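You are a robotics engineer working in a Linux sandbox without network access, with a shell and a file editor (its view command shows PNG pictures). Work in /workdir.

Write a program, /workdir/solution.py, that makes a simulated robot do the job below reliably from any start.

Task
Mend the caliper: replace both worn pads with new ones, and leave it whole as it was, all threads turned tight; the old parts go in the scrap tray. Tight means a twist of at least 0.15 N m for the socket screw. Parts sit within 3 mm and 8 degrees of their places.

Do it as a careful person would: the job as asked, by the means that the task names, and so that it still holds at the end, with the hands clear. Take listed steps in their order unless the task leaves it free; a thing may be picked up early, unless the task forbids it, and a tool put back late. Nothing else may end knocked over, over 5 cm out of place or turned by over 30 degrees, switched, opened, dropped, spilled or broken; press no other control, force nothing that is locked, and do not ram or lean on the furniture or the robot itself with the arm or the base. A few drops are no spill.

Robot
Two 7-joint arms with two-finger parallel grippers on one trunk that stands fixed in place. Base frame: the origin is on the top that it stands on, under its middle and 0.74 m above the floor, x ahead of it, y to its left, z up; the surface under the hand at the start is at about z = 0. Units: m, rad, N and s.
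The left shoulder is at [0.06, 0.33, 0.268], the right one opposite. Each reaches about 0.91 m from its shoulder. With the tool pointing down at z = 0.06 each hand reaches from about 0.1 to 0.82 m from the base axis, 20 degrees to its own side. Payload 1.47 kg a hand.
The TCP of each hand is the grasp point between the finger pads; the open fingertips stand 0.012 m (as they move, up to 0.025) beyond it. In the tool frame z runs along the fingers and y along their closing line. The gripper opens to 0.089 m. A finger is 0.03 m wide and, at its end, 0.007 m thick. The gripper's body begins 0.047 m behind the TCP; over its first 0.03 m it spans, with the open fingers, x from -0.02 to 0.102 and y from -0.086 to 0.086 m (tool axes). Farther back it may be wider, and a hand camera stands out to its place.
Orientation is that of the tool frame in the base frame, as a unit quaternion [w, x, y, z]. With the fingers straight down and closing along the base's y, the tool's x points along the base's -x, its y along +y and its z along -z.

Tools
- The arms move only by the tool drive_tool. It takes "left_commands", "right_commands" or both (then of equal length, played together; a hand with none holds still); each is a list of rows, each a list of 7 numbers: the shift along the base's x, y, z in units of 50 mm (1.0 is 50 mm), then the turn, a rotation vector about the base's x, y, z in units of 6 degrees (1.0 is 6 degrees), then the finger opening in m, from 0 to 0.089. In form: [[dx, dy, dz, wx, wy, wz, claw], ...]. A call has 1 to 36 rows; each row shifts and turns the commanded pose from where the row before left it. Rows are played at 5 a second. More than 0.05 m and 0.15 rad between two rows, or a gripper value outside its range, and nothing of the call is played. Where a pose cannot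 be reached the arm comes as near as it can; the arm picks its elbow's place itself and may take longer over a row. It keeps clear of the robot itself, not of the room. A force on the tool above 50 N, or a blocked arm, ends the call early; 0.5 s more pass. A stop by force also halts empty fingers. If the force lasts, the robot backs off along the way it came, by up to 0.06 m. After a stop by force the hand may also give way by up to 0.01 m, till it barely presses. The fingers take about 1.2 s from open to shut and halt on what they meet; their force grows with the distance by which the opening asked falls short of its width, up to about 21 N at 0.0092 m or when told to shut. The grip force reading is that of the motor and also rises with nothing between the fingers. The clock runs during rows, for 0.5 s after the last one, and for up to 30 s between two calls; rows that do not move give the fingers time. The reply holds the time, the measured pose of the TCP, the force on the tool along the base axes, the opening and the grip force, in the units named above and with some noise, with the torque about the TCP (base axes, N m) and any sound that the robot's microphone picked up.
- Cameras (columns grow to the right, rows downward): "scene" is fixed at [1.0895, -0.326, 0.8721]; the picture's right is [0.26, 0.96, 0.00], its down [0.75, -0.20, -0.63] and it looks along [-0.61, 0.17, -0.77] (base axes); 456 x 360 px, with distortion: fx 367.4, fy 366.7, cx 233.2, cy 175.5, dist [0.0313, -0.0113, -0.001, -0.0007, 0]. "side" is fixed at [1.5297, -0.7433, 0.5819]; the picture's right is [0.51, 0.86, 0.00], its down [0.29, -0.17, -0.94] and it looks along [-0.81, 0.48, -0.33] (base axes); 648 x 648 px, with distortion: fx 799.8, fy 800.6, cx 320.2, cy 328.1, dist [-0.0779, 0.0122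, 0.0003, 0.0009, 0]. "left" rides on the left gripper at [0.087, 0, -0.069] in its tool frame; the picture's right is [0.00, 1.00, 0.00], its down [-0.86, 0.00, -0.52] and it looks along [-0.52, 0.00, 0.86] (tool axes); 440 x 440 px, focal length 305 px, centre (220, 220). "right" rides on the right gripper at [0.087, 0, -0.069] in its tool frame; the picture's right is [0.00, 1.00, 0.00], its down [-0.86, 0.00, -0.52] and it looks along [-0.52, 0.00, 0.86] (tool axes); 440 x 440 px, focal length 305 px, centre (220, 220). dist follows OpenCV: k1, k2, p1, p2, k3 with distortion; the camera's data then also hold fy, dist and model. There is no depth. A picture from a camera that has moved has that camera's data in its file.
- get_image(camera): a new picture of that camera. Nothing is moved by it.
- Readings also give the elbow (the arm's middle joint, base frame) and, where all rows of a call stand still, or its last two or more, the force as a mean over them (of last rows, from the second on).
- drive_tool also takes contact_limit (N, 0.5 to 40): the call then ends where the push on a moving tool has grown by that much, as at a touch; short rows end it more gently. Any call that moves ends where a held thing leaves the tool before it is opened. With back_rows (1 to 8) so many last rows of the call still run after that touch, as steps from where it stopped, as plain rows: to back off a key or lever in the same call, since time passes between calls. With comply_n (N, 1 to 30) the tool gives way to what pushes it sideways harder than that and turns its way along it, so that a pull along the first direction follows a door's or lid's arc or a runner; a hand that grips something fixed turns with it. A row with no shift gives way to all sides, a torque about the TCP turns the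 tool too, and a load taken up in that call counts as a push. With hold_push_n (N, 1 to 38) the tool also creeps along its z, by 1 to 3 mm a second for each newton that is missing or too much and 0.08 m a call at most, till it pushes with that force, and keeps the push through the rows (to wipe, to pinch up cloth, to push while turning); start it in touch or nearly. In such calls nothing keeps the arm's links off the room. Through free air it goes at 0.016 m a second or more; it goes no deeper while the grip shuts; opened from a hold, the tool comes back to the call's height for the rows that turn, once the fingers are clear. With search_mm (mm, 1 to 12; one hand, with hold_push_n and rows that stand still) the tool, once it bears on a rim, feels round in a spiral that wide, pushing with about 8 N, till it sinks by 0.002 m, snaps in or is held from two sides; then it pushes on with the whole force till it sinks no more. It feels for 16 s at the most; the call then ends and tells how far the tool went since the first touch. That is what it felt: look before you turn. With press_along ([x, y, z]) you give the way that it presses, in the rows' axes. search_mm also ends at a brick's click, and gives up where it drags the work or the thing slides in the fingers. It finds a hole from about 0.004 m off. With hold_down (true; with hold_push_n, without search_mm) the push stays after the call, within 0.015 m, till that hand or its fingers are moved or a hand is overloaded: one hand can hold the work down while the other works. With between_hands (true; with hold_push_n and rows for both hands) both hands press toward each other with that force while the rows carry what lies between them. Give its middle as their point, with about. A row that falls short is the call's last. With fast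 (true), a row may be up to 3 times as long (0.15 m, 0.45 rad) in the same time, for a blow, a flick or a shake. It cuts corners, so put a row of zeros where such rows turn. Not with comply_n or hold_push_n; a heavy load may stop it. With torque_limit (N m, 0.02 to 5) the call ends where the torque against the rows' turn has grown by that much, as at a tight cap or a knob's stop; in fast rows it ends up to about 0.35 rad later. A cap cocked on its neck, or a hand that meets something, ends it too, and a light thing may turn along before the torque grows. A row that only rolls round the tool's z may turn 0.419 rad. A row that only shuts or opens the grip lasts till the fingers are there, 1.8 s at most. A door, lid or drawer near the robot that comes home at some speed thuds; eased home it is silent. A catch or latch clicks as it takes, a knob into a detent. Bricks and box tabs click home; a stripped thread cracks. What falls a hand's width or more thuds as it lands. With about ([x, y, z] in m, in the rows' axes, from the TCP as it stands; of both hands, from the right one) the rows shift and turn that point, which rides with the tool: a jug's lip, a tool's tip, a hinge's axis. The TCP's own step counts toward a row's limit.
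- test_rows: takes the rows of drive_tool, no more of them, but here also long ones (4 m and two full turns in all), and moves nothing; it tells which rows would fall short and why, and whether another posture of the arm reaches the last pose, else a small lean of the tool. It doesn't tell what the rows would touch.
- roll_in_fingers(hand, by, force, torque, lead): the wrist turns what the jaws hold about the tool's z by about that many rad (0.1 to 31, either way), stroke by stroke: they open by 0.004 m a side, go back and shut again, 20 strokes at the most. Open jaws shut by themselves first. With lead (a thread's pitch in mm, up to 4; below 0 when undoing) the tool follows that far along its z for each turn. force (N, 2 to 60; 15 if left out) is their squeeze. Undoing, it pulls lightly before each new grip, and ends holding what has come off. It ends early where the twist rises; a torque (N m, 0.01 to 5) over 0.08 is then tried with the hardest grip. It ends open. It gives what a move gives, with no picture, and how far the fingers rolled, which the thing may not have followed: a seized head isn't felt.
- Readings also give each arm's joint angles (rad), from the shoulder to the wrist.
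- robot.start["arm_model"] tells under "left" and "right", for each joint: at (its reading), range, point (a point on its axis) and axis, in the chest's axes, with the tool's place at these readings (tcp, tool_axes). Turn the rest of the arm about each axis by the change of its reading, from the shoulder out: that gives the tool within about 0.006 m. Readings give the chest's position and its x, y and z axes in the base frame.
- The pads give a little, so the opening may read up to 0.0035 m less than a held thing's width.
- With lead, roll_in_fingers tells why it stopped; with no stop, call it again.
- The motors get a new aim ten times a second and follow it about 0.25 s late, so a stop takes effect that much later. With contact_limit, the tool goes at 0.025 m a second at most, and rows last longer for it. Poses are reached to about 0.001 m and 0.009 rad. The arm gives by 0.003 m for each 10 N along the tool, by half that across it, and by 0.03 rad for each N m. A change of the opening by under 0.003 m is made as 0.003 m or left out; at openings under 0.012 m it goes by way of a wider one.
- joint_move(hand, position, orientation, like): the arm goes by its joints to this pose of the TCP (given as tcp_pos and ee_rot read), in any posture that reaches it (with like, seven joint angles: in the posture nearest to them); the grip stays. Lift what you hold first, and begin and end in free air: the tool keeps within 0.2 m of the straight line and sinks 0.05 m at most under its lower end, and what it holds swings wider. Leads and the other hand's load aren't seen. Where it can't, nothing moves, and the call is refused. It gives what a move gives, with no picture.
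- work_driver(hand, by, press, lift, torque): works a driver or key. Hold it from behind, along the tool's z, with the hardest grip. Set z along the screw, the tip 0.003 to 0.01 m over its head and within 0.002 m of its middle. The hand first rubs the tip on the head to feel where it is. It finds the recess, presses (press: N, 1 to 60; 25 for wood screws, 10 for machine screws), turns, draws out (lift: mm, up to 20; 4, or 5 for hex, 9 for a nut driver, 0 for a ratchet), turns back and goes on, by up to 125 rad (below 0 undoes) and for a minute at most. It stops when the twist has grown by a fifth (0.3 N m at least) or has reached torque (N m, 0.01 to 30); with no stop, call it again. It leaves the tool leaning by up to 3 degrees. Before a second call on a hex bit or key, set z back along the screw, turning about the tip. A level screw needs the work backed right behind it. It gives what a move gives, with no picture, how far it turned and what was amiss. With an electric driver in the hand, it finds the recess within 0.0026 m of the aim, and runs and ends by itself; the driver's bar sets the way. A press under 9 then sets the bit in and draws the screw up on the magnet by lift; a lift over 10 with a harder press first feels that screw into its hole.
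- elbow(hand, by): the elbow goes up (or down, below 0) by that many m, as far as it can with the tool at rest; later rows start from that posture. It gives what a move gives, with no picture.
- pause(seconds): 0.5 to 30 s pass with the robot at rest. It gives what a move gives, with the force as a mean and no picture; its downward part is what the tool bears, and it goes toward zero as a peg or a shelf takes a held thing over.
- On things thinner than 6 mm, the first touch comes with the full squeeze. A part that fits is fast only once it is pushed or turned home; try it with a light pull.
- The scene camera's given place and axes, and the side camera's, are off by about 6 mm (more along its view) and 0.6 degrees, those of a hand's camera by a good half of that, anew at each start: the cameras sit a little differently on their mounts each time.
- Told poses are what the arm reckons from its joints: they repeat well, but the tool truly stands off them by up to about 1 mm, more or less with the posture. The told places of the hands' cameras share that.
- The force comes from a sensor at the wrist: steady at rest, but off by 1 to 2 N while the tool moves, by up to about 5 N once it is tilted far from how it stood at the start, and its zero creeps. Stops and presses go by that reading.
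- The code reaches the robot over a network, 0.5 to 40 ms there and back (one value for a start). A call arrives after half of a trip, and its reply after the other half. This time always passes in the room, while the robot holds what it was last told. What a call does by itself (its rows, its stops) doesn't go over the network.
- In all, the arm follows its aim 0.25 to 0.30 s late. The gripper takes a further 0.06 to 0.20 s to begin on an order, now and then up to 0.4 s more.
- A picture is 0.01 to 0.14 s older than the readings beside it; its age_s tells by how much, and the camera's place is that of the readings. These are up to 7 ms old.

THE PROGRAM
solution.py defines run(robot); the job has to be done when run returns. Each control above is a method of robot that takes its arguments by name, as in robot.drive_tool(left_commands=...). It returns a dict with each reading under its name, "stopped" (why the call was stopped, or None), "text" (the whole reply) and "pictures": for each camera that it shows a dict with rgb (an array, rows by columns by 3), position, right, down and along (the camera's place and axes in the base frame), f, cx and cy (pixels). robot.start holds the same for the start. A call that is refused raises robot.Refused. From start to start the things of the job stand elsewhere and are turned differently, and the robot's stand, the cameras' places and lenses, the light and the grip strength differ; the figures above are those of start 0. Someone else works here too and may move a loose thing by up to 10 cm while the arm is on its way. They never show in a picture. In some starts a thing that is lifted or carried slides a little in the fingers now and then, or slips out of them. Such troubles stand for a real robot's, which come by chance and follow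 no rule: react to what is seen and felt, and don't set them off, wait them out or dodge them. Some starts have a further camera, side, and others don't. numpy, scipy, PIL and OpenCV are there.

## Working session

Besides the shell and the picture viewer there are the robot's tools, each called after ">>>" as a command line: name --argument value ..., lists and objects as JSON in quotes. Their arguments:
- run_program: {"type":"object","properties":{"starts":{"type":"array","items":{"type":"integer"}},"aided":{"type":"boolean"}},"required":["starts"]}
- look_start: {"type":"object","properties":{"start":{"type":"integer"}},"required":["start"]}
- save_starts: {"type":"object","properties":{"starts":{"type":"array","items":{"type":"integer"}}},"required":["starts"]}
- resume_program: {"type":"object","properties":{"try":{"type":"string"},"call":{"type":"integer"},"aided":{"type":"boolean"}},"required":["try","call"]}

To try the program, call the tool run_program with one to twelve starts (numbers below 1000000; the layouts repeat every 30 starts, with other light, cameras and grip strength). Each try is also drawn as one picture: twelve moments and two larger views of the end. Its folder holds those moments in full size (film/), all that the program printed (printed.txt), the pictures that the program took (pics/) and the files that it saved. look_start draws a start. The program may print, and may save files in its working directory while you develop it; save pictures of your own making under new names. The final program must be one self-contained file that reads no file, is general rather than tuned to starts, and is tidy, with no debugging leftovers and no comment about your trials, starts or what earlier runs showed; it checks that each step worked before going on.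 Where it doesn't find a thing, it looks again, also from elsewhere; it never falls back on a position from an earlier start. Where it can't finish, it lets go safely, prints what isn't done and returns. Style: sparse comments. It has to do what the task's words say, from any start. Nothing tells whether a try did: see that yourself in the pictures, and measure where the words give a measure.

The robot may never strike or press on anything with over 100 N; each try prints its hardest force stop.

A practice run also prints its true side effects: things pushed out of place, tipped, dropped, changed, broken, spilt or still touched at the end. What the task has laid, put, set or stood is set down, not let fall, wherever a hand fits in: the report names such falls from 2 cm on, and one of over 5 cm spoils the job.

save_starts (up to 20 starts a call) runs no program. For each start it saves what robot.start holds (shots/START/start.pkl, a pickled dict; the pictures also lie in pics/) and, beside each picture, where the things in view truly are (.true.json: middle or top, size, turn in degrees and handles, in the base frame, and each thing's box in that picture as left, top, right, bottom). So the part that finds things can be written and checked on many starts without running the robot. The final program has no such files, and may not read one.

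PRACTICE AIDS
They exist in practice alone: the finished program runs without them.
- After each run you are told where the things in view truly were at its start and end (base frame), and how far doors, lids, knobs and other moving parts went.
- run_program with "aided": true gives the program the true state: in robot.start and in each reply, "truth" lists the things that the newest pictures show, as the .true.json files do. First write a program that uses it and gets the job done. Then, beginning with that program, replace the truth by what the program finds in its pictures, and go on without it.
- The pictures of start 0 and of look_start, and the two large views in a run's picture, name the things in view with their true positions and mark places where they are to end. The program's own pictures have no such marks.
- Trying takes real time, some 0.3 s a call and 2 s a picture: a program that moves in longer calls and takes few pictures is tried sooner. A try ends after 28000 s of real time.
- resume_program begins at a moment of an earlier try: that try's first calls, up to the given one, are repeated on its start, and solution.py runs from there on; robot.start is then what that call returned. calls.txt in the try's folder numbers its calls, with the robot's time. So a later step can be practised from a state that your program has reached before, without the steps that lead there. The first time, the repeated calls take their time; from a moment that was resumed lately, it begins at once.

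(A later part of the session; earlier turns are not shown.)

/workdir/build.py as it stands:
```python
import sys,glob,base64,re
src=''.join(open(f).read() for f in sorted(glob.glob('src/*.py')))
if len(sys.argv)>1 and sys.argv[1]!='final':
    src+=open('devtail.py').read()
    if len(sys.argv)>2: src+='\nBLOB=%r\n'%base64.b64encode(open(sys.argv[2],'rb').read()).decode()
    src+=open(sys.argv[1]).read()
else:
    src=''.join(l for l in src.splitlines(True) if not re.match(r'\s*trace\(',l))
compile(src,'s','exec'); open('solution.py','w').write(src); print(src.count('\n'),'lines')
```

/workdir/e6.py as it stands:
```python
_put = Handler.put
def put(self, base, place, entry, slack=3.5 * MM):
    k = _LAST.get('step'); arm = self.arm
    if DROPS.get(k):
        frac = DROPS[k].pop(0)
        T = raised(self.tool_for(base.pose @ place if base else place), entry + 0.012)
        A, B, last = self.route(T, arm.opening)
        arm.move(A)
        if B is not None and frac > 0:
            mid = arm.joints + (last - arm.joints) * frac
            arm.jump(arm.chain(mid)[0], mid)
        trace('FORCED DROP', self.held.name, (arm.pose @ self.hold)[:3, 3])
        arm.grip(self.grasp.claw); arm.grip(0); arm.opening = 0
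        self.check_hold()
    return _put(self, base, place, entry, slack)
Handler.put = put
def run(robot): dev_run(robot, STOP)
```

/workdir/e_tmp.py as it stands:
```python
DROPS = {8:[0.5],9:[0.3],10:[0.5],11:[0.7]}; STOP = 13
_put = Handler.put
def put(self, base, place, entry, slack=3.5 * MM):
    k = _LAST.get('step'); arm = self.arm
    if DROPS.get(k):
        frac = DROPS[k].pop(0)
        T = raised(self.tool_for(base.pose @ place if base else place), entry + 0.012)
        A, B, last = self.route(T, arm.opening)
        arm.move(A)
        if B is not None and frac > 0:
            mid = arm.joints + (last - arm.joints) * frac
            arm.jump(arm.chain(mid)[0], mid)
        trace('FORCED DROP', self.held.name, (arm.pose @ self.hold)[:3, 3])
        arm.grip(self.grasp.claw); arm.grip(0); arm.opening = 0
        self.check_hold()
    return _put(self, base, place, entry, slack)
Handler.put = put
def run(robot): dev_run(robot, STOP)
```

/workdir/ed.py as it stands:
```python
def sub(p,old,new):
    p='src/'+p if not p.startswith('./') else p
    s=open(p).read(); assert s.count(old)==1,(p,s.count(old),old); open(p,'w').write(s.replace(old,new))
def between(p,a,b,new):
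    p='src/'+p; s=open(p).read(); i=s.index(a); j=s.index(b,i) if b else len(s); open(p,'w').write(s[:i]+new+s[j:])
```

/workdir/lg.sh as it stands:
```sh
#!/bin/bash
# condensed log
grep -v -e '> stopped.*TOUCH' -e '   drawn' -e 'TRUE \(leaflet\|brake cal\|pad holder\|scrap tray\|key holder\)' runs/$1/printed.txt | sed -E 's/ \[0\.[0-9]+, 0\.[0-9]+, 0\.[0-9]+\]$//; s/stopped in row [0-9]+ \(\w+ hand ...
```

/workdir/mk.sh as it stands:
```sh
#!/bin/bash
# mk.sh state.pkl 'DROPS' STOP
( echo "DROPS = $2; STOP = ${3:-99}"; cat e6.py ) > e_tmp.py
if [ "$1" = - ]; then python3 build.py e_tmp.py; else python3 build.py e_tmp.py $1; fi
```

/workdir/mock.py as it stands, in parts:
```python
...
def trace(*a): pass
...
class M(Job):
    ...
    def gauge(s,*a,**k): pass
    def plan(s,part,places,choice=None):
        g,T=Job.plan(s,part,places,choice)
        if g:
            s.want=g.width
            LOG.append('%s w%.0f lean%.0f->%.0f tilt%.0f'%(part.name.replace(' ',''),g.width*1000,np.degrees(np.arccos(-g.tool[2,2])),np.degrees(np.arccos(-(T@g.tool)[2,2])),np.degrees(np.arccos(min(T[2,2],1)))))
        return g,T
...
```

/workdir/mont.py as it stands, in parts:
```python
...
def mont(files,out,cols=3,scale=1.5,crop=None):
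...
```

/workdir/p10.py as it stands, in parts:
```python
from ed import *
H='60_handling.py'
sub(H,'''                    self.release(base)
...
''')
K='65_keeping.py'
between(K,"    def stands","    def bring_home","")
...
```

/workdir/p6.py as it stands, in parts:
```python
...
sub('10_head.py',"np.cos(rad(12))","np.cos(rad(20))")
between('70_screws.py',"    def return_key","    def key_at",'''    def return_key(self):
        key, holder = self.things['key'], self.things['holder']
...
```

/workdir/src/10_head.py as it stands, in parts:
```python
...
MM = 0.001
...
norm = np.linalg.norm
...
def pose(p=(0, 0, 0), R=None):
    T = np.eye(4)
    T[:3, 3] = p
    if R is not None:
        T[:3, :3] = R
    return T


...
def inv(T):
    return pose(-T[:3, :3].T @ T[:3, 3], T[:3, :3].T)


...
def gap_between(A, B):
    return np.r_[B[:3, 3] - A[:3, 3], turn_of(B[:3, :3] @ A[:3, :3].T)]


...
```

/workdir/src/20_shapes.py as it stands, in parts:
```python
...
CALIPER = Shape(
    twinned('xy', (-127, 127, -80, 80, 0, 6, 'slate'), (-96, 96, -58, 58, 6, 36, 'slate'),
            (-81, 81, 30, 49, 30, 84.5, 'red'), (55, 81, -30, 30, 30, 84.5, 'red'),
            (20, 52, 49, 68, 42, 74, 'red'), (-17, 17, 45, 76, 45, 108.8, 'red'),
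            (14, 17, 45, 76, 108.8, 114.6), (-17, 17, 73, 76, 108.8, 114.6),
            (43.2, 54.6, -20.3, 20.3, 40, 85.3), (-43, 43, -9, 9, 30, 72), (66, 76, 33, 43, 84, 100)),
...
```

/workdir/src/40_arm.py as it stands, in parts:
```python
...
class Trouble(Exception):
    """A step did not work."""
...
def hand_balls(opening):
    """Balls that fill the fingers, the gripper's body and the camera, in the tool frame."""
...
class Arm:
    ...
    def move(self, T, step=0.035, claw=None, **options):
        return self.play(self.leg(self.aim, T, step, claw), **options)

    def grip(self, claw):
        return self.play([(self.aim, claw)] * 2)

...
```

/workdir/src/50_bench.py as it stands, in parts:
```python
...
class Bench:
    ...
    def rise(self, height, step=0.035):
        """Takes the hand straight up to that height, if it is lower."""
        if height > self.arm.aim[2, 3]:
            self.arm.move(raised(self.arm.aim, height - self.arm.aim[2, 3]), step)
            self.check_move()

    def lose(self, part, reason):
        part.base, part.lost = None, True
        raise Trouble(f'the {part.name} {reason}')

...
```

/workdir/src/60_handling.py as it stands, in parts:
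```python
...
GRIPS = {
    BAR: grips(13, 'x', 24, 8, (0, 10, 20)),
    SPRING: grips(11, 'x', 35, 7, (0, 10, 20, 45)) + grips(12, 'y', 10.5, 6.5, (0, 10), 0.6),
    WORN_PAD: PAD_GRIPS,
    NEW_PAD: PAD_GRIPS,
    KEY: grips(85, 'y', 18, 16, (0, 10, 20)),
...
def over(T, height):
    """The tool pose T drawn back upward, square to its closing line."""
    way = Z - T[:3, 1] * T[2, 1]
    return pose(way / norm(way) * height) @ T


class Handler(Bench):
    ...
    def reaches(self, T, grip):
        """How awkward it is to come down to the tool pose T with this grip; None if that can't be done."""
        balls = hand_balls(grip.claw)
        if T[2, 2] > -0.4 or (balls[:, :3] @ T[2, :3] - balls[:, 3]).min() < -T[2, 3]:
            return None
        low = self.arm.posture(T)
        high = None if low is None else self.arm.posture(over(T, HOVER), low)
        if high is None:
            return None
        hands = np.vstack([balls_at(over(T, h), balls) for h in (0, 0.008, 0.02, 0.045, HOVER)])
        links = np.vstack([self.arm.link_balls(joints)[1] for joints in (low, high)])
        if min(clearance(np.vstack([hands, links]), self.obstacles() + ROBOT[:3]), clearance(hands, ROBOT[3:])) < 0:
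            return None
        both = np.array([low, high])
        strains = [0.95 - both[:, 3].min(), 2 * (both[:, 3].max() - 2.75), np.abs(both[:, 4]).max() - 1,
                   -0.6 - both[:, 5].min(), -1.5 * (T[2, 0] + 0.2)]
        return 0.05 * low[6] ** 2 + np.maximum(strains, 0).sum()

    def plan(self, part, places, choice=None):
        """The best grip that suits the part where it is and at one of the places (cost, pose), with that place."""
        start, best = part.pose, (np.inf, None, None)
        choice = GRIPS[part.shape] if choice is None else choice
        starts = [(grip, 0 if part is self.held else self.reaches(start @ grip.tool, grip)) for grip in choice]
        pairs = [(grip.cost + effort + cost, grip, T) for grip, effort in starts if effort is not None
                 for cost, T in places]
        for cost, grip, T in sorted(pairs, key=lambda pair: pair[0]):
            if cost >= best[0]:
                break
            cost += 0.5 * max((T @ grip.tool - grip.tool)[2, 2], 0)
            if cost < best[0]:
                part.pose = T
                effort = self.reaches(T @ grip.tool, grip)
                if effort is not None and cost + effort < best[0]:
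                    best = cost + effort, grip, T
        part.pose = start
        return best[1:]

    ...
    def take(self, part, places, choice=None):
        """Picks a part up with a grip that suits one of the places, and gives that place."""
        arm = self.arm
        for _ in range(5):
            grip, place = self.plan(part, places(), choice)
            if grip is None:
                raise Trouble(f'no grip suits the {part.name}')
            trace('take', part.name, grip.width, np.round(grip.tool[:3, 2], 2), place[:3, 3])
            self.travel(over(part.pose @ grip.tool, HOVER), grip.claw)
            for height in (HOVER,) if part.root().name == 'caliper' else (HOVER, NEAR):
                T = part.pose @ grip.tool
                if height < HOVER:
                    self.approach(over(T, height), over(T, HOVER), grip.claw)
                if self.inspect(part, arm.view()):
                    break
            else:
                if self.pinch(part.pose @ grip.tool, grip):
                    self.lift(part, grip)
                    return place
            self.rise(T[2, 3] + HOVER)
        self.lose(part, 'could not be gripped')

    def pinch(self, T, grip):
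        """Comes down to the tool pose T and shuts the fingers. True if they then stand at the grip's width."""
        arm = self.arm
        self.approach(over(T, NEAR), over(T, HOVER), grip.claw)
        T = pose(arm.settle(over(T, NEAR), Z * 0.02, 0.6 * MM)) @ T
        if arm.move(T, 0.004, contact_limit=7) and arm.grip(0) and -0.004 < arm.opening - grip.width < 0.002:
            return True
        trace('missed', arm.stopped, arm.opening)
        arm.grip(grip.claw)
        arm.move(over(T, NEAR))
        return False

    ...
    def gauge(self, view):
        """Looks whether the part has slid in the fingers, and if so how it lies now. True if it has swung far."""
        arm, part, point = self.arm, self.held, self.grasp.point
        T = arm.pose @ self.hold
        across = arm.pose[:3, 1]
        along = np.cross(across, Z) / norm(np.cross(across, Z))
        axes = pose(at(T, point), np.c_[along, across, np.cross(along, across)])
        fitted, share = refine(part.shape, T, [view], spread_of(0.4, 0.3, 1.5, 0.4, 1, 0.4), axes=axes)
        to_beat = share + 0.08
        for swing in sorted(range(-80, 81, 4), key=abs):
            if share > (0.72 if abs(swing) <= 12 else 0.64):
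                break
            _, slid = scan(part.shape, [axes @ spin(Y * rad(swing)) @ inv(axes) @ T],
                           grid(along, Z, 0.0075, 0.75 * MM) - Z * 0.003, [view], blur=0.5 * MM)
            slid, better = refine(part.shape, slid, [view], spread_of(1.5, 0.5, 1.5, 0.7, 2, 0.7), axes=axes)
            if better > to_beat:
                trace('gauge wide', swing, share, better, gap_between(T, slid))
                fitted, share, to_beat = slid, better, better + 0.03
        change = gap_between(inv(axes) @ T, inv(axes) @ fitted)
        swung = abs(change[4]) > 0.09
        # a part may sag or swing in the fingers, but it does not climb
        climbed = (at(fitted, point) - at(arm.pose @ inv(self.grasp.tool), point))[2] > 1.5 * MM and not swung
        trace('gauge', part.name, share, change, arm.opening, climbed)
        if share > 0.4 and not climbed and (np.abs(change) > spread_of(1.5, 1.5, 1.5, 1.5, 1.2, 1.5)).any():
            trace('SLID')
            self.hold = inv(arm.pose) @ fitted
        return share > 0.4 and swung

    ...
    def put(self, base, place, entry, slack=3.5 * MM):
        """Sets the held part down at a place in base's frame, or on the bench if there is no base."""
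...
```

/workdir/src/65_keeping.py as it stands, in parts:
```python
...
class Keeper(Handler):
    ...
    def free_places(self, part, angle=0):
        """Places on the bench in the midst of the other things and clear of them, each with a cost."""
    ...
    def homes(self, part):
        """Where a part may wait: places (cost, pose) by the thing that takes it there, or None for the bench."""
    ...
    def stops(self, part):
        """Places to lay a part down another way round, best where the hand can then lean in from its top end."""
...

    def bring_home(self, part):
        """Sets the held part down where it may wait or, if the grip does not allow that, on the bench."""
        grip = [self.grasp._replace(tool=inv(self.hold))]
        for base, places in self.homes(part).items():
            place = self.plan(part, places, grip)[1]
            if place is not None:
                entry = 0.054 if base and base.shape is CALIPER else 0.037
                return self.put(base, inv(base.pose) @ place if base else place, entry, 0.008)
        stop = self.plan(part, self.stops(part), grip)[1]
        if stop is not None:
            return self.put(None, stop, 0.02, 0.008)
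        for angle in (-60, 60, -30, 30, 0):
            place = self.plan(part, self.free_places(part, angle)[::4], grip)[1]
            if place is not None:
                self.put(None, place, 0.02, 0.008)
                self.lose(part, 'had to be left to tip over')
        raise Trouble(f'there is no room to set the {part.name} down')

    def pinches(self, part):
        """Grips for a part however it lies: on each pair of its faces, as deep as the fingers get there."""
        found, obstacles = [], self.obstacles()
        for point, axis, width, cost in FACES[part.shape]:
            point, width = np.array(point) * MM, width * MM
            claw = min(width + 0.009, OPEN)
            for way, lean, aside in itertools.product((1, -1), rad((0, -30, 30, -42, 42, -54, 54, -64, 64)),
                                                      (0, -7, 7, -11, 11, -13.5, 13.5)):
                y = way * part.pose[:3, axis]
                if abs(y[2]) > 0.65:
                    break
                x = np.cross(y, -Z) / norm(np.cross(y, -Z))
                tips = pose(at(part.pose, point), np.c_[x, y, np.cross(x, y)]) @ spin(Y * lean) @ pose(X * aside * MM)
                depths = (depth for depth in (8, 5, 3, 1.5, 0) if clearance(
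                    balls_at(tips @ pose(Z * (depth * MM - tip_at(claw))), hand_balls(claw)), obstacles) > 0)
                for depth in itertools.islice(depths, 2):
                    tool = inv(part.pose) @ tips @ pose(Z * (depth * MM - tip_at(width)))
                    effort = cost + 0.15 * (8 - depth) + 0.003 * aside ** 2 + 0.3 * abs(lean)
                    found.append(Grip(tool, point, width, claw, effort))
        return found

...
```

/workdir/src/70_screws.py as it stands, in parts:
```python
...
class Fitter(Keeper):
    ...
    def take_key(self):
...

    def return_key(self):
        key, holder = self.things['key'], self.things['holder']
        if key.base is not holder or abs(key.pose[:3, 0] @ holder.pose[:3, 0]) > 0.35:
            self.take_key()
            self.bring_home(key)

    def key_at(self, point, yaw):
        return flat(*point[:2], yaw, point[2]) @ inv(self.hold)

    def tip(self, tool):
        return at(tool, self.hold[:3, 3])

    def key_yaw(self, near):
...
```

>>> resume_program --try "022_start112" --call 305 --aided true

```text
start 112: the program ran to its end; ended at 675 s after 124 calls; force stops 0; side effects: cal pad is still touched; picture: runs/024_start112/film.png
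truly, at the start (base frame, m): new brake pad middle [0.063, -0.182, 0.04], turned -38.0 degrees; pad spring middle [0.266, -0.441, 0.099], turned -45.0 degrees; new brake pad middle [0.093, -0.143, 0.04], turned -38.0 degrees; pad spring middle [0.3, -0.407, 0.099], turned -45.0 degrees; retaining bar middle [0.283, -0.424, 0.119], turned -45.0 degrees; socket screw middle [0.242, -0.465, 0.114], turned -45.0 degrees; socket screw middle [0.324, -0.383, 0.114], turned -45.0 degrees; worn pad middle [0.267, -0.44, 0.072], turned -45.0 degrees; worn pad middle [0.299, -0.408, 0.072], turned 135.0 degrees; scrap tray top [0.59, -0.604, 0.004], turned -11.0 degrees; leaflet middle [0.531, -0.115, 0.133], turned -35.0 degrees; hex key middle [0.138, -0.045, 0.054], turned 74.0 degrees; brake caliper middle [0.283, -0.424, 0.072], turned -45.0 degrees
truly, at the end (base frame, m): new brake pad middle [0.297, -0.411, 0.072], turned 135.0 degrees; pad spring middle [0.374, -0.18, 0.009], turned -112.0 degrees; new brake pad middle [0.229, -0.135, 0.147], turned -71.0 degrees; pad spring middle [0.443, -0.385, 0.009], turned -45.0 degrees; retaining bar middle [0.423, -0.284, 0.01], turned -75.0 degrees; socket screw middle [0.367, -0.3, 0.014], turned -37.0 degrees; socket screw middle [0.479, -0.269, 0.014], turned 110.0 degrees; worn pad middle [0.582, -0.643, 0.009], turned 170.0 degrees; worn pad middle [0.596, -0.574, 0.009], turned 169.0 degrees; scrap tray top [0.59, -0.604, 0.004], turned -11.0 degrees; hex key middle [0.134, -0.042, 0.054], turned 78.0 degrees; key holder middle [0.168, -0.05, 0.018], turned -10.0 degrees; pad holder middle [0.076, -0.165, 0.013], turned -38.0 degrees; leaflet middle [0.531, -0.115, 0.133], turned -35.0 degrees; brake caliper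 middle [0.283, -0.424, 0.072], turned -45.0 degrees
] [ 0.5617 -0.3698  0.    ]
[417 665s] locate new pad 2 0.75 [ -0.9  -0.3  -0.1  -1.3  -2.  -14.1]
[419 666s] locate new pad 2 0.6581 [-1.  -0.2  0.3 -3.3 -1.4 -8.1]
[422 670s] gripped 0.0299 [-0.5  0.3  1.   0.8 -2.2  5.3] [0.84 0.02 2.68]
[425 673s]      TRUE new brake pad [0.229, -0.135, 0.078] -71.0 [0.104, 0.016, 0.068]
[425 673s] gauge wide 0 0.2453 0.3333 [  6.    1.8 -10.4  -2.   20.9   5. ]
[425 673s] gauge wide 12 0.3333 0.418 [   2.5    0.3  -18.3   62.3 -175.3    5.1]
[425 673s] gauge wide 24 0.418 0.5515 [  -1.3    0.   -34.9  146.5 -414.2   -5.7]
[425 673s] gauge wide 28 0.5515 0.6781 [  -1.8    0.   -37.   157.8 -451.5   -8.4]
[425 673s] gauge new pad 2 0.6781 [  1.7   0.1 -37.   -6.2 478.3   1.2] 0.0299 False
[425 673s] SLID
[425 673s] TROUBLE there is no room to set the new pad 2 down as it is held
[426 675s] TROUBLE there is no room to set the new pad 2 down as it is held
[426 675s] TROUBLE there is no room to set the new pad 2 down as it is held
[426 675s] TROUBLE there is no room to set the new pad 2 down as it is held
[426 675s] TROUBLE there is no room to set the new pad 2 down as it is held
[426 675s] TROUBLE there is no room to set the new pad 2 down as it is held
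[426 675s] TROUBLE there is no room to set the new pad 2 down as it is held
Traceback (most recent call last):
  File "solution.py", line 1773, in dev_run
    trace('=====', k, name); _LAST['step'] = k; job.attempt(step); save_state(job, k + 1)
                                                ~~~~~~~~~~~^^^^^^
  File "solution.py", line 1682, in attempt
    self.recover()
    ~~~~~~~~~~~~^^
  File "solution.py", line 1416, in recover
    self.bring_home(part)
    ~~~~~~~~~~~~~~~^^^^^^
  File "solution.py", line 1324, in bring_home
    return self.put(base, inv(base.pose) @ place if base else place, entry, 0.008)
           ~~~~~~~~^^^^^^^^^^^^^^^^^^^^^^^^^^^^^^^^^^^^^^^^^^^^^^^^^^^^^^^^^^^^^^^
  File "solution.py", line 1794, in put
    return _put(self, base, place, entry, slack)
  File "solution.py", line 1217, in put
    self.travel(raised(self.tool_for(base.pose @ place if base else place), entry + 0.012))
                       ~~~~~~~~~~~~~^^^^^^^^^^^^^^^^^^^^^^^^^^^^^^^^^^^^^^
  File "solution.py", line 1182, in tool_for
    raise Trouble(f'there is no room to set the {self.held.name} down as it is held')
<run_path>.Trouble: there is no room to set the new pad 2 down as it is held

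[427 675s]      TRUE new brake pad [0.229, -0.135, 0.147] -71.0 [0.104, 0.016, 0.068]
```

```bash
cd /workdir; ./lg.sh 024_start112 | sed -n '18,100p' | grep -v 'gauge wide'
```

```text
[316 527s] FORCED DROP new pad 1 [ 0.2234 -0.2464 0.1332]
[317 528s] <drive_tool> heard: thud
[318 530s] TROUBLE the new pad 1 has slipped out of the fingers
[321 534s] TRUE new brake pad [0.275, -0.179, 0.008] -3.0
[321 534s] TRUE pad spring [0.374, -0.18, 0.009] -112.0
[326 543s] spot new pad 1 [0.15, 0.74, 0.54, 0.69, 0.46] [(0.12, 0.23), (0.74, 0.88), (0.63, 0.64), (0.64, 0.72), (0.54, 0.38), (0.24, 0.29)]
[326 543s] hunt new pad 1 0.743 0.875 None [ 0.2749 -0.1794 0.0087] [[1.0, -0.05, -0.02], [-0.02, -0.04, -1.0], [0.05, 1.0, -0.04]]
[326 543s] take new pad 1 0.03 [-0. 0.77 -0.64] [ 0.5624 -0.35 0. ]
[329 553s] locate new pad 1 0.594 [ -0.4 -0.4 -0.6 -0.6 -0.3 -14.1]
[331 554s] locate new pad 1 0.6565 [-0.1 -1. -0.3 0.7 -4.1 -7.9]
[333 557s] missed Tc 0.0388
[336 560s] take new pad 1 0.03 [-0. 0.77 -0.64] [ 0.5624 -0.35 0. ]
[338 563s] TRUE new brake pad [0.275, -0.179, 0.008] -4.0
[338 563s] locate new pad 1 0.6842 [-0.4 -0.4 -0.3 0.1 -1. 3.6]
[340 564s] locate new pad 1 0.7176 [-0. -1.7 0. 0.5 -3. -7.5]
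[346 571s] missed Tc 0.0388
[349 573s] take new pad 1 0.03 [-0. 0.77 -0.64] [ 0.5624 -0.35 0. ]
[351 576s] TRUE new brake pad [0.275, -0.18, 0.008] -4.0
[351 576s] locate new pad 1 0.6917 [-0.2 1.1 -0.1 0.4 -0.4 4.1]
[353 577s] locate new pad 1 0.7557 [-0.1 -2.3 0.1 0.2 -1.7 -6.8]
[355 580s] missed Tc 0.0388
[358 583s] take new pad 1 0.03 [-0. 0.77 -0.64] [ 0.5624 -0.35 0. ]
[360 585s] locate new pad 1 0.6462 [ 0. 2.1 -0.2 0.2 -0.6 5.8]
[362 586s] locate new pad 1 0.7634 [-0.4 -2.3 -0.1 0.6 -0.5 -6.5]
[365 590s] missed Tc 0.0388
[368 593s] take new pad 1 0.03 [-0. 0.89 -0.46] [ 0.5624 -0.35 0. ]
[370 596s] TRUE new brake pad [0.275, -0.182, 0.008] -5.0
[370 596s] locate new pad 1 0.6912 [-0.3 1.1 -0.1 1.3 -0.9 -6.2]
[372 597s] locate new pad 1 0.6803 [-0.2 -0.8 0.4 1.3 -0.5 -3. ]
[378 605s] gripped 0.0299 [ 0.8 -0.8 1.2 -2.2 3.2 6.8] [0.09 0.03 1.9 ]
[381 608s] TRUE new brake pad [0.275, -0.168, 0.076] -5.0
[381 608s] gauge new pad 1 0.6909 [-25.3 0.2 -48. 3.4 891.3 5. ] 0.0299 False
[381 608s] SLID
[384 613s] TRUE new brake pad [0.295, -0.413, 0.136] 135.0
[384 613s] gauge new pad 1 0.7586 [-5.7 -0.1 -2.5 -2.6 96.1 2.7] 0.0299 False
[384 613s] SLID
[386 614s] TRUE new brake pad [0.296, -0.411, 0.138] 135.0
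[386 614s] gauge new pad 1 0.7565 [ 0. 0. -0.2 0.4 3.4 -0.3] 0.0299 False
[391 623s] lowered new pad 1 -0.0 T [-0.6 -0.2 -2. ] [ 0.3 0.1 -0. -3.1 3.4 -2. ]
[394 626s] TRUE new brake pad [0.297, -0.411, 0.072] 135.0
[394 626s] inspect new pad 1 0.8411 [-0.1 -0.7 0. 3.4 -5.4 -3.5]
[394 626s] fitted new pad 1 [ 0.2 -0.6 -0. 0.3 -2. -5.6]
[394 626s] STATE 9
[394 626s] ===== 9 fit new pad 2
[394 626s] take new pad 2 0.03 [-0. -0.17 -0.98] [ 0.2653 -0.4418 0.0381]
[396 629s] locate rack 0.9278 [ 0.1 -0.6 -0.3 -3.6 1.4 -0.5]
[396 629s] inspect new pad 2 0.9147 [ 0. -0. -0. -0.7 0.5 0.1]
[398 630s] locate rack 0.9042 [ 0.2 -0.1 0.6 0.2 -0.8 1.4]
[398 630s] inspect new pad 2 0.8504 [ 0.3 0.4 0.2 3.6 -2.4 -0.6]
[400 634s] gripped 0.0299 [-0.2 -0. -0.9 2.7 1. 3.3] [-0.29 -0.36 0.63]
[404 639s] FORCED DROP new pad 2 [ 0.194 -0.1827 0.1206]
[405 640s] <drive_tool> heard: thud
[406 641s] TROUBLE the new pad 2 has slipped out of the fingers
[410 646s] TRUE new brake pad [0.214, -0.14, 0.008] -70.0
[410 646s] TRUE hex key [0.134, -0.042, 0.054] 78.0
[414 655s] spot new pad 2 [0.36, 0.69, 0.35, 0.62, 0.35] [(0.57, 0.33), (0.73, 0.83), (0.34, 0.67), (0.66, 0.66), (0.29, 0.63), (0.25, 0.3)]
[414 655s] hunt new pad 2 0.7295 0.8259 None [ 0.2139 -0.14 0.0067] [[0.34, -0.94, -0.02], [-0.02, 0.02, -1.0], [0.94, 0.34, -0.02]]
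[414 655s] take new pad 2 0.03 [-0. 0.87 -0.49] [ 0.5617 -0.3698 0. ]
[417 665s] locate new pad 2 0.75 [ -0.9 -0.3 -0.1 -1.3 -2. -14.1]
[419 666s] locate new pad 2 0.6581 [-1. -0.2 0.3 -3.3 -1.4 -8.1]
[422 670s] gripped 0.0299 [-0.5 0.3 1. 0.8 -2.2 5.3] [0.84 0.02 2.68]
[425 673s] TRUE new brake pad [0.229, -0.135, 0.078] -71.0
[425 673s] gauge new pad 2 0.6781 [ 1.7 0.1 -37. -6.2 478.3 1.2] 0.0299 False
[425 673s] SLID
[425 673s] TROUBLE there is no room to set the new pad 2 down as it is held
[426 675s] TROUBLE there is no room to set the new pad 2 down as it is held
[426 675s] TROUBLE there is no room to set the new pad 2 down as it is held
[426 675s] TROUBLE there is no room to set the new pad 2 down as it is held
[426 675s] TROUBLE there is no room to set the new pad 2 down as it is held
[426 675s] TROUBLE there is no room to set the new pad 2 down as it is held
[426 675s] TROUBLE there is no room to set the new pad 2 down as it is held
Traceback (most recent call last):
 File "solution.py", line 1773, in dev_run
```

```bash
cd /workdir && cat > p11.py <<'EOF'
from ed import *
H='60_handling.py'
sub(H,"if share > (0.72 if abs(swing) <= 12 else 0.64):","if share > 0.74 or swing == -16 and share > 0.58:")
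sub(H,"        balls = hand_balls(grip.claw)\n        if T[2, 2]","        balls = np.vstack([hand_balls(grip.claw), hand_balls(grip.width + MM)])\n        if T[2, 2]")
sub(H,'''        arm = self.arm
        for _ in range(5):
            grip, place''','''        arm, choice = self.arm, GRIPS[part.shape] if choice is None else choice
        for _ in range(5):
            grip, place''')
sub(H,"def plan(self, part, places, choice=None):","def plan(self, part, places, choice):")
sub(H,"        choice = GRIPS[part.shape] if choice is None else choice\n        starts","        starts")
sub(H,'''                    return place
''','''                    return place
                choice = [other._replace(cost=other.cost + 0.6 * (other is grip)) for other in choice]
''')
between(H,"        if arm.move(T, 0.004, contact_limit=7)","        trace('missed'",'''        there = arm.move(T, 0.004, contact_limit=7)
        if not there and norm(gap_between(arm.pose, T)[:3]) < 1.8 * MM:
            there = arm.move(over(arm.pose, MM))
        if there and arm.grip(0) and -0.004 < arm.opening - grip.width < 0.002:
            return True
''')
sub(H,"trace('missed', arm.stopped, arm.opening)","trace('missed', arm.stopped, arm.opening, gap_between(arm.pose, T), arm.force)")
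K='65_keeping.py'
sub(K,"hand_balls(claw)), obstacles) > 0)","hand_balls(claw)), obstacles) > 0.4 * MM)")
between(K,"    def bring_home","    def pinches",'''    def set_down(self, base, places):
        """Sets the held part down at the best of the places that its grip allows. True if there was one."""
        place = self.plan(self.held, places, [self.grasp._replace(tool=inv(self.hold))])[1]
        if place is not None:
            try:
                entry = 0.054 if base and base.shape is CALIPER else 0.037 if base else 0.02
                self.put(base, inv(base.pose) @ place if base else place, entry, 0.008)
            except Trouble as trouble:
                trace('set_down', trouble)
                if not self.held:
                    raise
                self.rise(0.2, 0.01)
        return not self.held

    def bring_home(self, part):
        """Sets the held part down where it may wait or, if the grip does not allow that, on the bench."""
        if any(self.set_down(*home) for home in self.homes(part).items()) or self.set_down(None, self.stops(part)):
            return
        if any(self.set_down(None, self.free_places(part, angle)[::4]) for angle in (-60, 60, -30, 30, 0)):
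            self.lose(part, 'had to be left to tip over')
        raise Trouble(f'there is no room to set the {part.name} down')

''')
between('70_screws.py',"    def return_key","    def key_at",'''    def return_key(self):
        key, holder = self.things['key'], self.things['holder']
        for _ in range(3):
            if key.base is holder and abs(key.pose[:3, 0] @ holder.pose[:3, 0]) < 0.35:
                return
            self.take_key()
            self.bring_home(key)
            if not key.base:
                break
        raise Trouble('the key is not back in its holder')

''')
sub('./mock.py',"def plan(s,part,places,choice=None):","def plan(s,part,places,choice):")
EOF
python3 p11.py; (python3 mock.py $(seq 0 14) > m1.txt 2>&1 & python3 mock.py $(seq 15 29) > m2.txt 2>&1; wait); cat m1.txt m2.txt | sed -E 's/key w18 lean0->0 tilt0\|//g; s/ tilt0//g; s/lean//g; s/jointjump \[[^]]*\]/JJ/g; s/ w3[05]//g; s/bar w24 0->0//g; s/sweep /s/g; s/spring/sp/g; s/wornpad/wp/g; s/newpad/np/g; s/ \(guessed [a-z]* [0-9.]*\)//g' | cut -c1-230
```

```text
0 OK 6s cpu JJ|s300|s300||sp1 0->0|sp2 0->0|wp1 0->56 tilt56|wp2 0->56 tilt56|np1 0->0|np2 0->0|sp1 0->0|sp2 0->0||key w18 0->0
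1 OK 6s cpu s300|s300||sp1 0->0|sp2 0->0|wp1 10->46 tilt56|wp2 0->56 tilt56|np1 20->20|np2 10->10|sp1 0->0|sp2 0->0||key w18 0->0
2 OK 7s cpu s300|s300||sp1 0->0|sp2 0->0|wp1 0->46 tilt46|wp2 10->46 tilt56|np1 0->0|np2 0->0|sp1 0->0|sp2 0->0||key w18 0->0
3 OK 6s cpu JJ|s300|s300||sp1 0->0|sp2 0->0|wp1 10->46 tilt56|wp2 10->46 tilt56|np1 0->0|np2 0->0|sp1 0->0|sp2 0->0||key w18 0->0
4 OK 5s cpu key w18 10->10|s300|s300|key w18 10->10||sp1 0->0|sp2 0->0|wp1 0->46 tilt46|wp2 10->26 tilt36|np1 0->0|np2 0->0|sp1 0->0|sp2 0->0||key w18 10->10|key w18 10->10
5 OK 7s cpu JJ|key w18 20->20|s240|s240|key w18 20->20||sp1 0->0|sp2 0->0|wp1 0->56 tilt56|wp2 0->46 tilt46|np1 0->0|np2 0->0|sp1 0->0|sp2 0->0||key w18 20->20|key w18 20->20
6 OK 6s cpu s300|s300||sp1 0->0|sp2 0->0|wp1 0->56 tilt56|wp2 0->56 tilt56|np1 10->10|np2 0->0|sp1 0->0|sp2 0->0||key w18 0->0
7 OK 7s cpu s300|s300||sp1 0->0|sp2 0->0|wp1 10->46 tilt56|wp2 10->36 tilt46|np1 0->0|np2 0->0|sp1 0->0|sp2 0->0||key w18 0->0
8 OK 8s cpu JJ|s300|s300||sp1 0->0|sp2 0->0|wp1 0->46 tilt46|wp2 0->46 tilt46|np1 w5 15->15|np2 w5 8->8|sp1 0->0|sp2 0->0||key w18 0->0
9 OK 7s cpu s300|s300||sp1 0->0|sp2 0->0|wp1 0->56 tilt56|wp2 0->56 tilt56|np1 0->0|np2 0->0|sp1 0->0|sp2 0->0||key w18 0->0
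10 OK 8s cpu s300|s300||sp1 0->0|sp2 0->0|wp1 0->56 tilt56|wp2 10->36 tilt46|np1 20->20|np2 10->10|sp1 0->0|sp2 0->0||key w18 0->0
11 OK 8s cpu JJ|s300|s300||sp1 0->0|sp2 0->0|wp1 10->66 tilt56|wp2 10->36 tilt46|np1 10->10|np2 0->0|sp1 0->0|sp2 0->0||key w18 0->0
12 OK 7s cpu s300|s300||sp1 0->0|sp2 0->0|wp1 10->46 tilt56|wp2 10->46 tilt56|np1 10->10|np2 0->0|sp1 0->0|sp2 0->0||key w18 0->0
13 OK 11s cpu s300|s300||sp1 0->0|sp2 0->0|wp1 10->36 tilt46|wp2 0->46 tilt46|np1 0->0|np2 0->0|sp1 0->0|sp2 0->0||key w18 0->0
14 OK 15s cpu key w18 20->20|s120|s240|key w18 20->20||sp1 0->0|sp2 0->0|wp1 0->46 tilt46|wp2 0->36 tilt36|np1 0->0|np2 w5 0->0|sp1 0->0|sp2 0->0||key w18 20->20|key w18 20->20
15 OK 6s cpu s300|s300||sp1 0->0|sp2 0->0|wp1 10->46 tilt56|wp2 10->36 tilt46|np1 0->0|np2 0->0|sp1 0->0|sp2 0->0||key w18 0->0
16 OK 6s cpu key w18 10->10|s300|s300|key w18 10->10||sp1 0->0|sp2 0->0|wp1 0->46 tilt46|wp2 10->26 tilt36|np1 0->0|np2 0->0|sp1 0->0|sp2 0->0||key w18 10->10|key w18 10->10
17 OK 6s cpu s300|s300||sp1 0->0|sp2 0->0|wp1 0->46 tilt46|wp2 10->26 tilt36|np1 0->0|np2 0->0|sp1 0->0|sp2 0->0||key w18 0->0
18 OK 7s cpu s300|s300||sp1 0->0|sp2 0->0|wp1 10->36 tilt46|wp2 10->36 tilt46|np1 10->10|np2 0->0|sp1 0->0|sp2 0->0||key w18 0->0
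19 OK 6s cpu JJ|s300|s300||sp1 0->0|sp2 0->0|wp1 0->56 tilt56|wp2 0->56 tilt56|np1 10->10|np2 0->0|sp1 0->0|sp2 0->0||key w18 0->0
20 OK 5s cpu JJ|s300|s300||sp1 0->0|sp2 0->0|wp1 10->46 tilt56|wp2 10->46 tilt56|np1 0->0|np2 0->0|sp1 0->0|sp2 0->0||key w18 0->0
21 OK 9s cpu s300|s300||sp1 0->0|sp2 0->0|wp1 10->36 tilt46|wp2 10->46 tilt56|np1 0->0|np2 0->0|sp1 0->0|sp2 0->0||key w18 0->0
22 OK 6s cpu s300|s300||sp1 0->0|sp2 0->0|wp1 10->46 tilt56|wp2 0->56 tilt56|np1 20->20|np2 10->10|sp1 0->0|sp2 0->0||key w18 0->0
23 OK 7s cpu s300|s300||sp1 0->0|sp2 0->0|wp1 0->56 tilt56|wp2 0->56 tilt56|np1 0->0|np2 0->0|sp1 0->0|sp2 0->0||key w18 0->0
24 OK 9s cpu s300|s300||sp1 0->0|sp2 0->0|wp1 10->36 tilt46|wp2 0->46 tilt46|np1 0->0|np2 0->0|sp1 0->0|sp2 0->0||key w18 0->0
25 OK 8s cpu s300|s300||sp1 0->0|sp2 0->0|wp1 10->26 tilt36|wp2 0->36 tilt36|np1 10->10|np2 10->10|sp1 0->0|sp2 0->0||key w18 0->0
26 OK 9s cpu s300|s300||sp1 0->0|sp2 0->0|wp1 10->36 tilt46|wp2 0->46 tilt46|np1 0->0|np2 0->0|sp1 0->0|sp2 0->0||key w18 0->0
27 OK 9s cpu s300|s300||sp1 0->0|sp2 0->0|wp1 10->46 tilt56|wp2 10->36 tilt46|np1 10->10|np2 0->0|sp1 0->0|sp2 0->0||key w18 0->0
28 OK 9s cpu s300|s300||sp1 0->0|sp2 0->0|wp1 10->36 tilt46|wp2 0->46 tilt46|np1 0->0|np2 0->0|sp1 0->0|sp2 0->0||key w18 0->0
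29 OK 13s cpu key w18 20->20|s120|s240|key w18 20->20||sp1 0->0|sp2 0->0|wp1 0->46 tilt46|wp2 0->36 tilt36|np1 0->0|np2 10->10|sp1 0->0|sp2 0->0||key w18 20->20|key w18 20->20
```

```bash
cd /workdir && ./mk.sh runs/024_start112/state_394.pkl '{9:[0.3],10:[0.5],11:[0.7],12:[0.4]}' 13
```

```text
1808 lines
```

>>> resume_program --try "024_start112" --call 394 --aided true

```text
start 112: the program ran to its end; ended at 934 s after 216 calls; force stops 0; side effects: cal clip is still touched; picture: runs/025_start112/film.png
truly, at the start (base frame, m): new brake pad middle [0.063, -0.182, 0.04], turned -38.0 degrees; pad spring middle [0.266, -0.441, 0.099], turned -45.0 degrees; new brake pad middle [0.093, -0.143, 0.04], turned -38.0 degrees; pad spring middle [0.3, -0.407, 0.099], turned -45.0 degrees; retaining bar middle [0.283, -0.424, 0.119], turned -45.0 degrees; socket screw middle [0.242, -0.465, 0.114], turned -45.0 degrees; socket screw middle [0.324, -0.383, 0.114], turned -45.0 degrees; worn pad middle [0.267, -0.44, 0.072], turned -45.0 degrees; worn pad middle [0.299, -0.408, 0.072], turned 135.0 degrees; scrap tray top [0.59, -0.604, 0.004], turned -11.0 degrees; leaflet middle [0.531, -0.115, 0.133], turned -35.0 degrees; hex key middle [0.138, -0.045, 0.054], turned 74.0 degrees; brake caliper middle [0.283, -0.424, 0.072], turned -45.0 degrees
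truly, at the end (base frame, m): new brake pad middle [0.27, -0.438, 0.072], turned -45.0 degrees; pad spring middle [0.328, -0.183, 0.009], turned -71.0 degrees; new brake pad middle [0.18, -0.172, 0.008], turned -89.0 degrees; pad spring middle [0.487, -0.345, 0.177], turned -176.0 degrees; retaining bar middle [0.423, -0.284, 0.01], turned -75.0 degrees; socket screw middle [0.367, -0.3, 0.014], turned -37.0 degrees; socket screw middle [0.479, -0.269, 0.014], turned 110.0 degrees; worn pad middle [0.582, -0.643, 0.009], turned 170.0 degrees; worn pad middle [0.596, -0.574, 0.009], turned 169.0 degrees; scrap tray top [0.59, -0.604, 0.004], turned -11.0 degrees; leaflet middle [0.531, -0.115, 0.133], turned -35.0 degrees; brake caliper middle [0.283, -0.424, 0.072], turned -45.0 degrees; scrap tray middle [0.59, -0.604, 0.015], turned -11.0 degrees
2] 0.0105 True
[576 892s]   <drive_tool> stopped in row 14 (right hand): TOUCH
[576 892s] lowered spring 1 0.0091 stopped in row 14 (right hand): TOUCHu [-0.5 -0.4  0.6] [ 0.9  0.2  9.1 -0.2  2.8  2.2]
[579 894s] gauge spring 1 0.7241 [ 0.2 -0.  -0.6  0.  -4.1 -0.3] 0.0105 True
[585 903s]   <drive_tool> stopped in row 15 (right hand): TOUCH
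[585 903s] lowered spring 1 0.0091 stopped in row 15 (right hand): TOUCHu [-0.6 -0.6  0.6] [ 0.9 -0.   9.1  1.6 -1.1 -5.8]
[588 904s] gauge spring 1 0.7857 [ 0.1  0.2  0.   0.9 -1.5 -2.4] 0.0105 True
[592 911s]   <drive_tool> stopped in row 14 (right hand): TOUCH
[592 911s] lowered spring 1 0.0092 stopped in row 14 (right hand): TOUCHu [-0.5 -0.5  0.5] [ 0.1 -0.2  9.2  1.9  0.9  2.2]
[595 912s] gauge spring 1 0.7586 [ 0.2  0.  -0.3  0.3 -2.6 -1.3] 0.0105 True
[598 918s]   <drive_tool> stopped in row 14 (right hand): TOUCH
[598 918s] lowered spring 1 0.0092 stopped in row 14 (right hand): TOUCHu [-0.5 -0.4  0.7] [-0.2  0.2  9.2  1.9  0.9  2.2]
[601 920s]      TRUE pad spring [0.486, -0.344, 0.033] -176.0 [0.08, 0.013, 0.018]
[601 920s] gauge spring 1 0.7931 [ 0.2 -0.  -0.   0.1 -2.1 -0.7] 0.0105 True
[603 924s]   <drive_tool> stopped in row 15 (right hand): TOUCH
[603 924s] lowered spring 1 0.009 stopped in row 15 (right hand): TOUCHu [-0.4 -0.3  0.8] [ 0.5 -0.3  9.   1.9  0.9  2.2]
[604 925s] set_down the spring 1 does not go into its place
[605 929s] TROUBLE there is no room to set the spring 1 down
[605 929s] TROUBLE there is no room to set the spring 1 down
[605 929s] TROUBLE there is no room to set the spring 1 down
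[605 929s] TROUBLE there is no room to set the spring 1 down
[605 929s] TROUBLE there is no room to set the spring 1 down
[605 929s] TROUBLE there is no room to set the spring 1 down
[605 929s] TROUBLE there is no room to set the spring 1 down
Traceback (most recent call last):
  File "solution.py", line 1785, in dev_run
    trace('=====', k, name); _LAST['step'] = k; job.attempt(step); save_state(job, k + 1)
                                                ~~~~~~~~~~~^^^^^^
  File "solution.py", line 1694, in attempt
    self.recover()
    ~~~~~~~~~~~~^^
  File "solution.py", line 1423, in recover
    self.bring_home(part)
    ~~~~~~~~~~~~~~~^^^^^^
  File "solution.py", line 1340, in bring_home
    raise Trouble(f'there is no room to set the {part.name} down')
<run_path>.Trouble: there is no room to set the spring 1 down

[606 929s]      TRUE pad spring [0.487, -0.345, 0.177] -176.0 [0.08, 0.013, 0.018]
```

```bash
cd /workdir; ./lg.sh 025_start112 | sed -n '14,125p' | grep -v 'gauge wide' | awk '!(/lowered spring/ && n++>2)' | head -90
```

```text
[396 628s] inspect new pad 2 0.8992 [-0. -0. -0. -0.8 0.6 -0.4]
[398 629s] locate rack 0.8927 [ 0.5 0.1 0.3 1.1 -0.7 -0.5]
[398 629s] inspect new pad 2 0.8346 [ 0.3 0.3 0.3 1.9 -2.5 1.1]
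[404 637s] gripped 0.0299 [-0.1 -0.2 -0.8 1. 3.4 0.5] [-0.64 -0.35 0.54]
[408 642s] FORCED DROP new pad 2 [ 0.195 -0.1829 0.1206]
[410 644s] TROUBLE the new pad 2 has slipped out of the fingers
[414 649s] TRUE new brake pad [0.262, -0.185, 0.008] -58.0
[414 649s] TRUE new brake pad [0.185, -0.172, 0.011] -87.0
[418 658s] spot new pad 2 [0.48, 0.78, 0.56, 0.73, 0.5] [(0.51, 0.17), (0.77, 0.77), (0.72, 0.77), (0.64, 0.62), (0.64, 0.65), (0.21, 0.24)]
[418 658s] hunt new pad 2 0.7704 0.7688 None [ 0.1841 -0.1719 0.0055] [[0.06, -1.0, -0.0], [-0.01, 0.0, -1.0], [1.0, 0.06, -0.01]]
[418 658s] take new pad 2 0.03 [-0. 0.87 -0.49] [ 0.6031 -0.3899 0. ]
[421 671s] locate new pad 2 0.4104 [-6.8 0.9 0. -0.6 -1.3 -3.6]
[421 671s] searched new pad 2 0.4077 [-6.7 -1.4 -0. -0.4 -1. -4. ]
[424 674s] searched new pad 2 0.7436 [ 1.4 -1.7 0.4 -0.3 -1. -0.9]
[427 677s] locate new pad 2 0.2881 [-11. 3.1 0.2 -0.6 -0.7 -8.2]
[427 677s] searched new pad 2 0.3966 [-14.5 2.6 -0. -0.1 -0.2 -6.5]
[430 680s] searched new pad 2 0.6639 [ 1. 0.8 0.4 -0.6 -1.6 -6.6]
[433 686s] missed Tc 0.0391 [ -0.5 -0.9 -12.3 0.4 1. 1.3] [-0.2 -0.5 1.8]
[436 688s] take new pad 2 0.03 [ 0. 0.75 -0.66] [ 0.5971 -0.3846 0. ]
[438 692s] TRUE new brake pad [0.188, -0.171, 0.011] -87.0
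[438 692s] locate new pad 2 0.3881 [-0.8 0.5 -0. -0.5 -0.6 -5.3]
[438 692s] searched new pad 2 0.3383 [-1.6 3.3 -0.2 -0.2 -0.6 -5. ]
[441 695s] searched new pad 2 0.7395 [ 1.2 -0.1 0.3 -0.3 -1. -7.9]
[444 698s] locate new pad 2 0.3308 [-1.4 0.3 0.5 0. -0.1 -4.3]
[444 698s] searched new pad 2 0.7523 [ 78.4 -27.4 0.6 0.7 0.3 509. ]
[445 699s] take new pad 2 0.03 [-0. 1. 0.01] [ 0.5816 -0.3903 0.0138]
[447 701s] locate new pad 2 0.7009 [ 0.9 -1.2 0.1 -0.5 0.7 -0.4]
[449 702s] locate new pad 2 0.6627 [-0.2 0.2 -0.1 -0.4 0.6 2.2]
[452 707s] gripped 0.0299 [-0.7 0.4 -0.2 -1.3 1. -4.5] [-0.09 -0.25 0.69]
[455 710s] TRUE new brake pad [0.263, -0.184, 0.092] -58.0
[455 710s] TRUE new brake pad [0.18, -0.172, 0.008] -89.0
[455 710s] gauge new pad 2 0.675 [ 5.8 -0.3 -18.8 16.4 209.3 -9.3] 0.0299 False
[455 710s] SLID
[457 713s] TRUE new brake pad [0.583, -0.432, 0.045] -179.0
[457 713s] gauge new pad 2 0.7949 [ 0.1 -0.2 -0.1 0.6 2.8 -2. ] 0.0299 False
[459 720s] lowered new pad 2 -0.0032 None [-0.3 -0.3 -0.9] [ 0.3 0. -3.2 2.9 -2.3 -1.1]
[461 722s] take new pad 2 0.03 [-0. 0.59 -0.81] [ 0.0957 -0.1402 0.0056]
[463 731s] TRUE new brake pad [0.583, -0.433, 0.008] -179.0
[463 731s] locate new pad 2 0.8052 [ 0.6 -8.5 0.6 0. -0. 6.4]
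[465 733s] locate new pad 2 0.6484 [-0.6 0.1 1.1 -0.5 0.1 3.3]
[468 737s] gripped 0.0299 [ 0.2 0.4 -0.4 -2.3 2.1 2.3] [ 0.16 -0.41 0.68]
[471 740s] TRUE new brake pad [0.584, -0.441, 0.083] -179.0
[471 740s] gauge new pad 2 0.8506 [ 11.6 0.7 -35.6 3.9 -648.5 -6.9] 0.0299 False
[471 740s] SLID
[474 747s] TRUE new brake pad [0.269, -0.438, 0.138] -45.0
[474 747s] gauge new pad 2 0.7931 [ 0.9 -0.3 0.2 -3.1 -15.8 0.3] 0.0299 False
[480 758s] lowered new pad 2 -0.0007 T [ 0. -0.3 -2.4] [ 0.2 -0.1 -0.7 -0.7 3.9 4. ]
[483 760s] TRUE new brake pad [0.27, -0.438, 0.072] -45.0
[483 760s] inspect new pad 2 0.9223 [ -0.6 -0.8 -0.2 -10.5 9.5 -0.2]
[483 760s] fitted new pad 2 [ -0.4 -0.9 -1. -11.2 13.4 3.8]
[483 760s] STATE 10
[483 760s] ===== 10 fit spring 1
[483 760s] take spring 1 0.035 [ 0. 0. -1.] [ 0.3004 -0.4073 0.0904]
[486 765s] locate spring 1 0.814 [ 0. -0.3 -0.1 -0.3 0.7 2.4]
[488 766s] locate spring 1 0.8333 [ 0.2 0.5 -0. -1.1 0.3 1.3]
[491 771s] gripped 0.0357 [-0. -0.3 0.6 -1. 1. -2.2] [-0.18 -0.17 0.37]
[495 775s] FORCED DROP spring 1 [ 0.3736 -0.4018 0.1406]
[496 776s] <drive_tool> heard: thud
[497 778s] TROUBLE the spring 1 has slipped out of the fingers
[501 783s] TRUE pad spring [0.5, -0.303, 0.009] -113.0
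[505 790s] spot spring 1 [0.66, 0.66, 0.73, 0.67, 0.73, 0.73, 0.68] [(0.32, 0.42), (0.56, 0.67), (0.37, 0.66), (0.43, 0.58), (0.45, 0.53), (0.43, 0.48), (0.44, 0.62)]
[505 790s] hunt spring 1 0.5604 0.6683 None [ 0.4987 -0.3045 0.0124] [[-0.4, -0.83, 0.4], [0.92, -0.35, 0.2], [-0.02, 0.44, 0.9]]
[505 790s] take spring 1 0.0105 [-0.41 -0. -0.91] [ 0.483 -0.3439 0.0004]
[508 798s] locate spring 1 0.3736 [ 0.9 -0.3 -0.1 -0.4 -0.3 -31.2]
[508 798s] searched spring 1 0.3708 [ 2. 1. -0.1 0.1 0.5 -36.9]
[511 802s] searched spring 1 0.5116 [ 1.3 0.7 -0. 0.1 0.3 -31.8]
[513 805s] searched spring 1 0.4659 [ -1.2 10.2 -0. -0.2 0.1 3100.4]
[515 811s] searched spring 1 0.5714 [ 1.2 -0.3 -0. -0. 0.2 -8.4]
[518 815s] locate spring 1 0.4286 [ -1.8 -2.3 0. 0.1 -0. -41. ]
[518 815s] searched spring 1 0.0 [ -61.5 -67.5 0. 0. 0. -139.6]
[521 820s] searched spring 1 0.4302 [ -0.5 -0.7 -0. 0.1 0.2 -35.5]
[523 822s] searched spring 1 0.4205 [ -2. 11. -0. -0.2 0.3 3125.9]
[525 829s] searched spring 1 0.5934 [-0.4 -0. -0. -0.1 0. -0.8]
[529 837s] gripped 0.0105 [ 0.2 -0.1 0.3 -3. -0.5 -1. ] [-0.22 -0.54 0.54]
[532 839s] TRUE pad spring [0.501, -0.303, 0.1] -111.0
[532 839s] gauge spring 1 0.6471 [ 4.3 1. 4.7 2.7 89.9 0.8] 0.0105 True
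[534 842s] TRUE pad spring [0.485, -0.344, 0.04] -176.0
[534 842s] gauge spring 1 0.7586 [ -1.2 0.1 5.7 -1.3 493.2 0.2] 0.0105 False
[534 842s] SLID
[537 846s] TRUE pad spring [0.485, -0.345, 0.033] -176.0
[537 846s] gauge spring 1 0.7586 [ 0.1 0.1 -0.3 0.8 -2.7 -1.8] 0.0105 True
[540 852s] lowered spring 1 0.0094 T [-0.3 -0.3 0.7] [ 0.6 -0.2 9.4 -0.3 4.8 2.2]
[543 853s] TRUE pad spring [0.485, -0.344, 0.033] -176.0
[543 853s] gauge spring 1 0.7931 [ 0.2 -0. -0.3 -0. -2.6 -0.9] 0.0105 True
[547 860s] lowered spring 1 0.0093 T [-0.7 -0.4 0.7] [ 0.2 0. 9.3 2. -3.1 2.2]
[550 861s] TRUE pad spring [0.486, -0.344, 0.033] -177.0
[550 861s] gauge spring 1 0.75 [ 0.1 0.2 0.2 1. -1.2 -3.2] 0.0105 True
[556 869s] lowered spring 1 0.0088 T [-0.4 -0.3 0.5] [ 0.4 -0.9 8.8 1.7 -3.1 -5.8]
[559 871s] TRUE pad spring [0.485, -0.343, 0.034] -176.0
[559 871s] gauge spring 1 0.7586 [ 0.1 -0.1 0.1 -0.3 -1.3 -0.4] 0.0105 True
```

```bash
cd /workdir && cat > pic.py <<'EOF'
import sys,glob
def pics(run):
    calls=[int(l.split()[0]) for l in open(f'runs/{run}/calls.txt') if 'get_image' in l]
    fs=sorted(glob.glob(f'runs/{run}/pics/*.png'),key=lambda f:int(f.split('/')[-1].split('_')[0]))
    return dict(zip(calls[::-1],fs[::-1]))
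if __name__=='__main__':
    from mont import mont
    P=pics(sys.argv[1]); mont([P[int(c)] for c in sys.argv[4:]],'v/a.png',int(sys.argv[2]),float(sys.argv[3]))
EOF
grep get_image runs/025_start112/calls.txt | awk '$1>497&&$1<540{printf $1" "}'; python3 pic.py 025_start112 3 1 501 503 505 508 532 537
```

```text
501 503 505 508 511 513 515 518 521 523 525 532 534 537 
```

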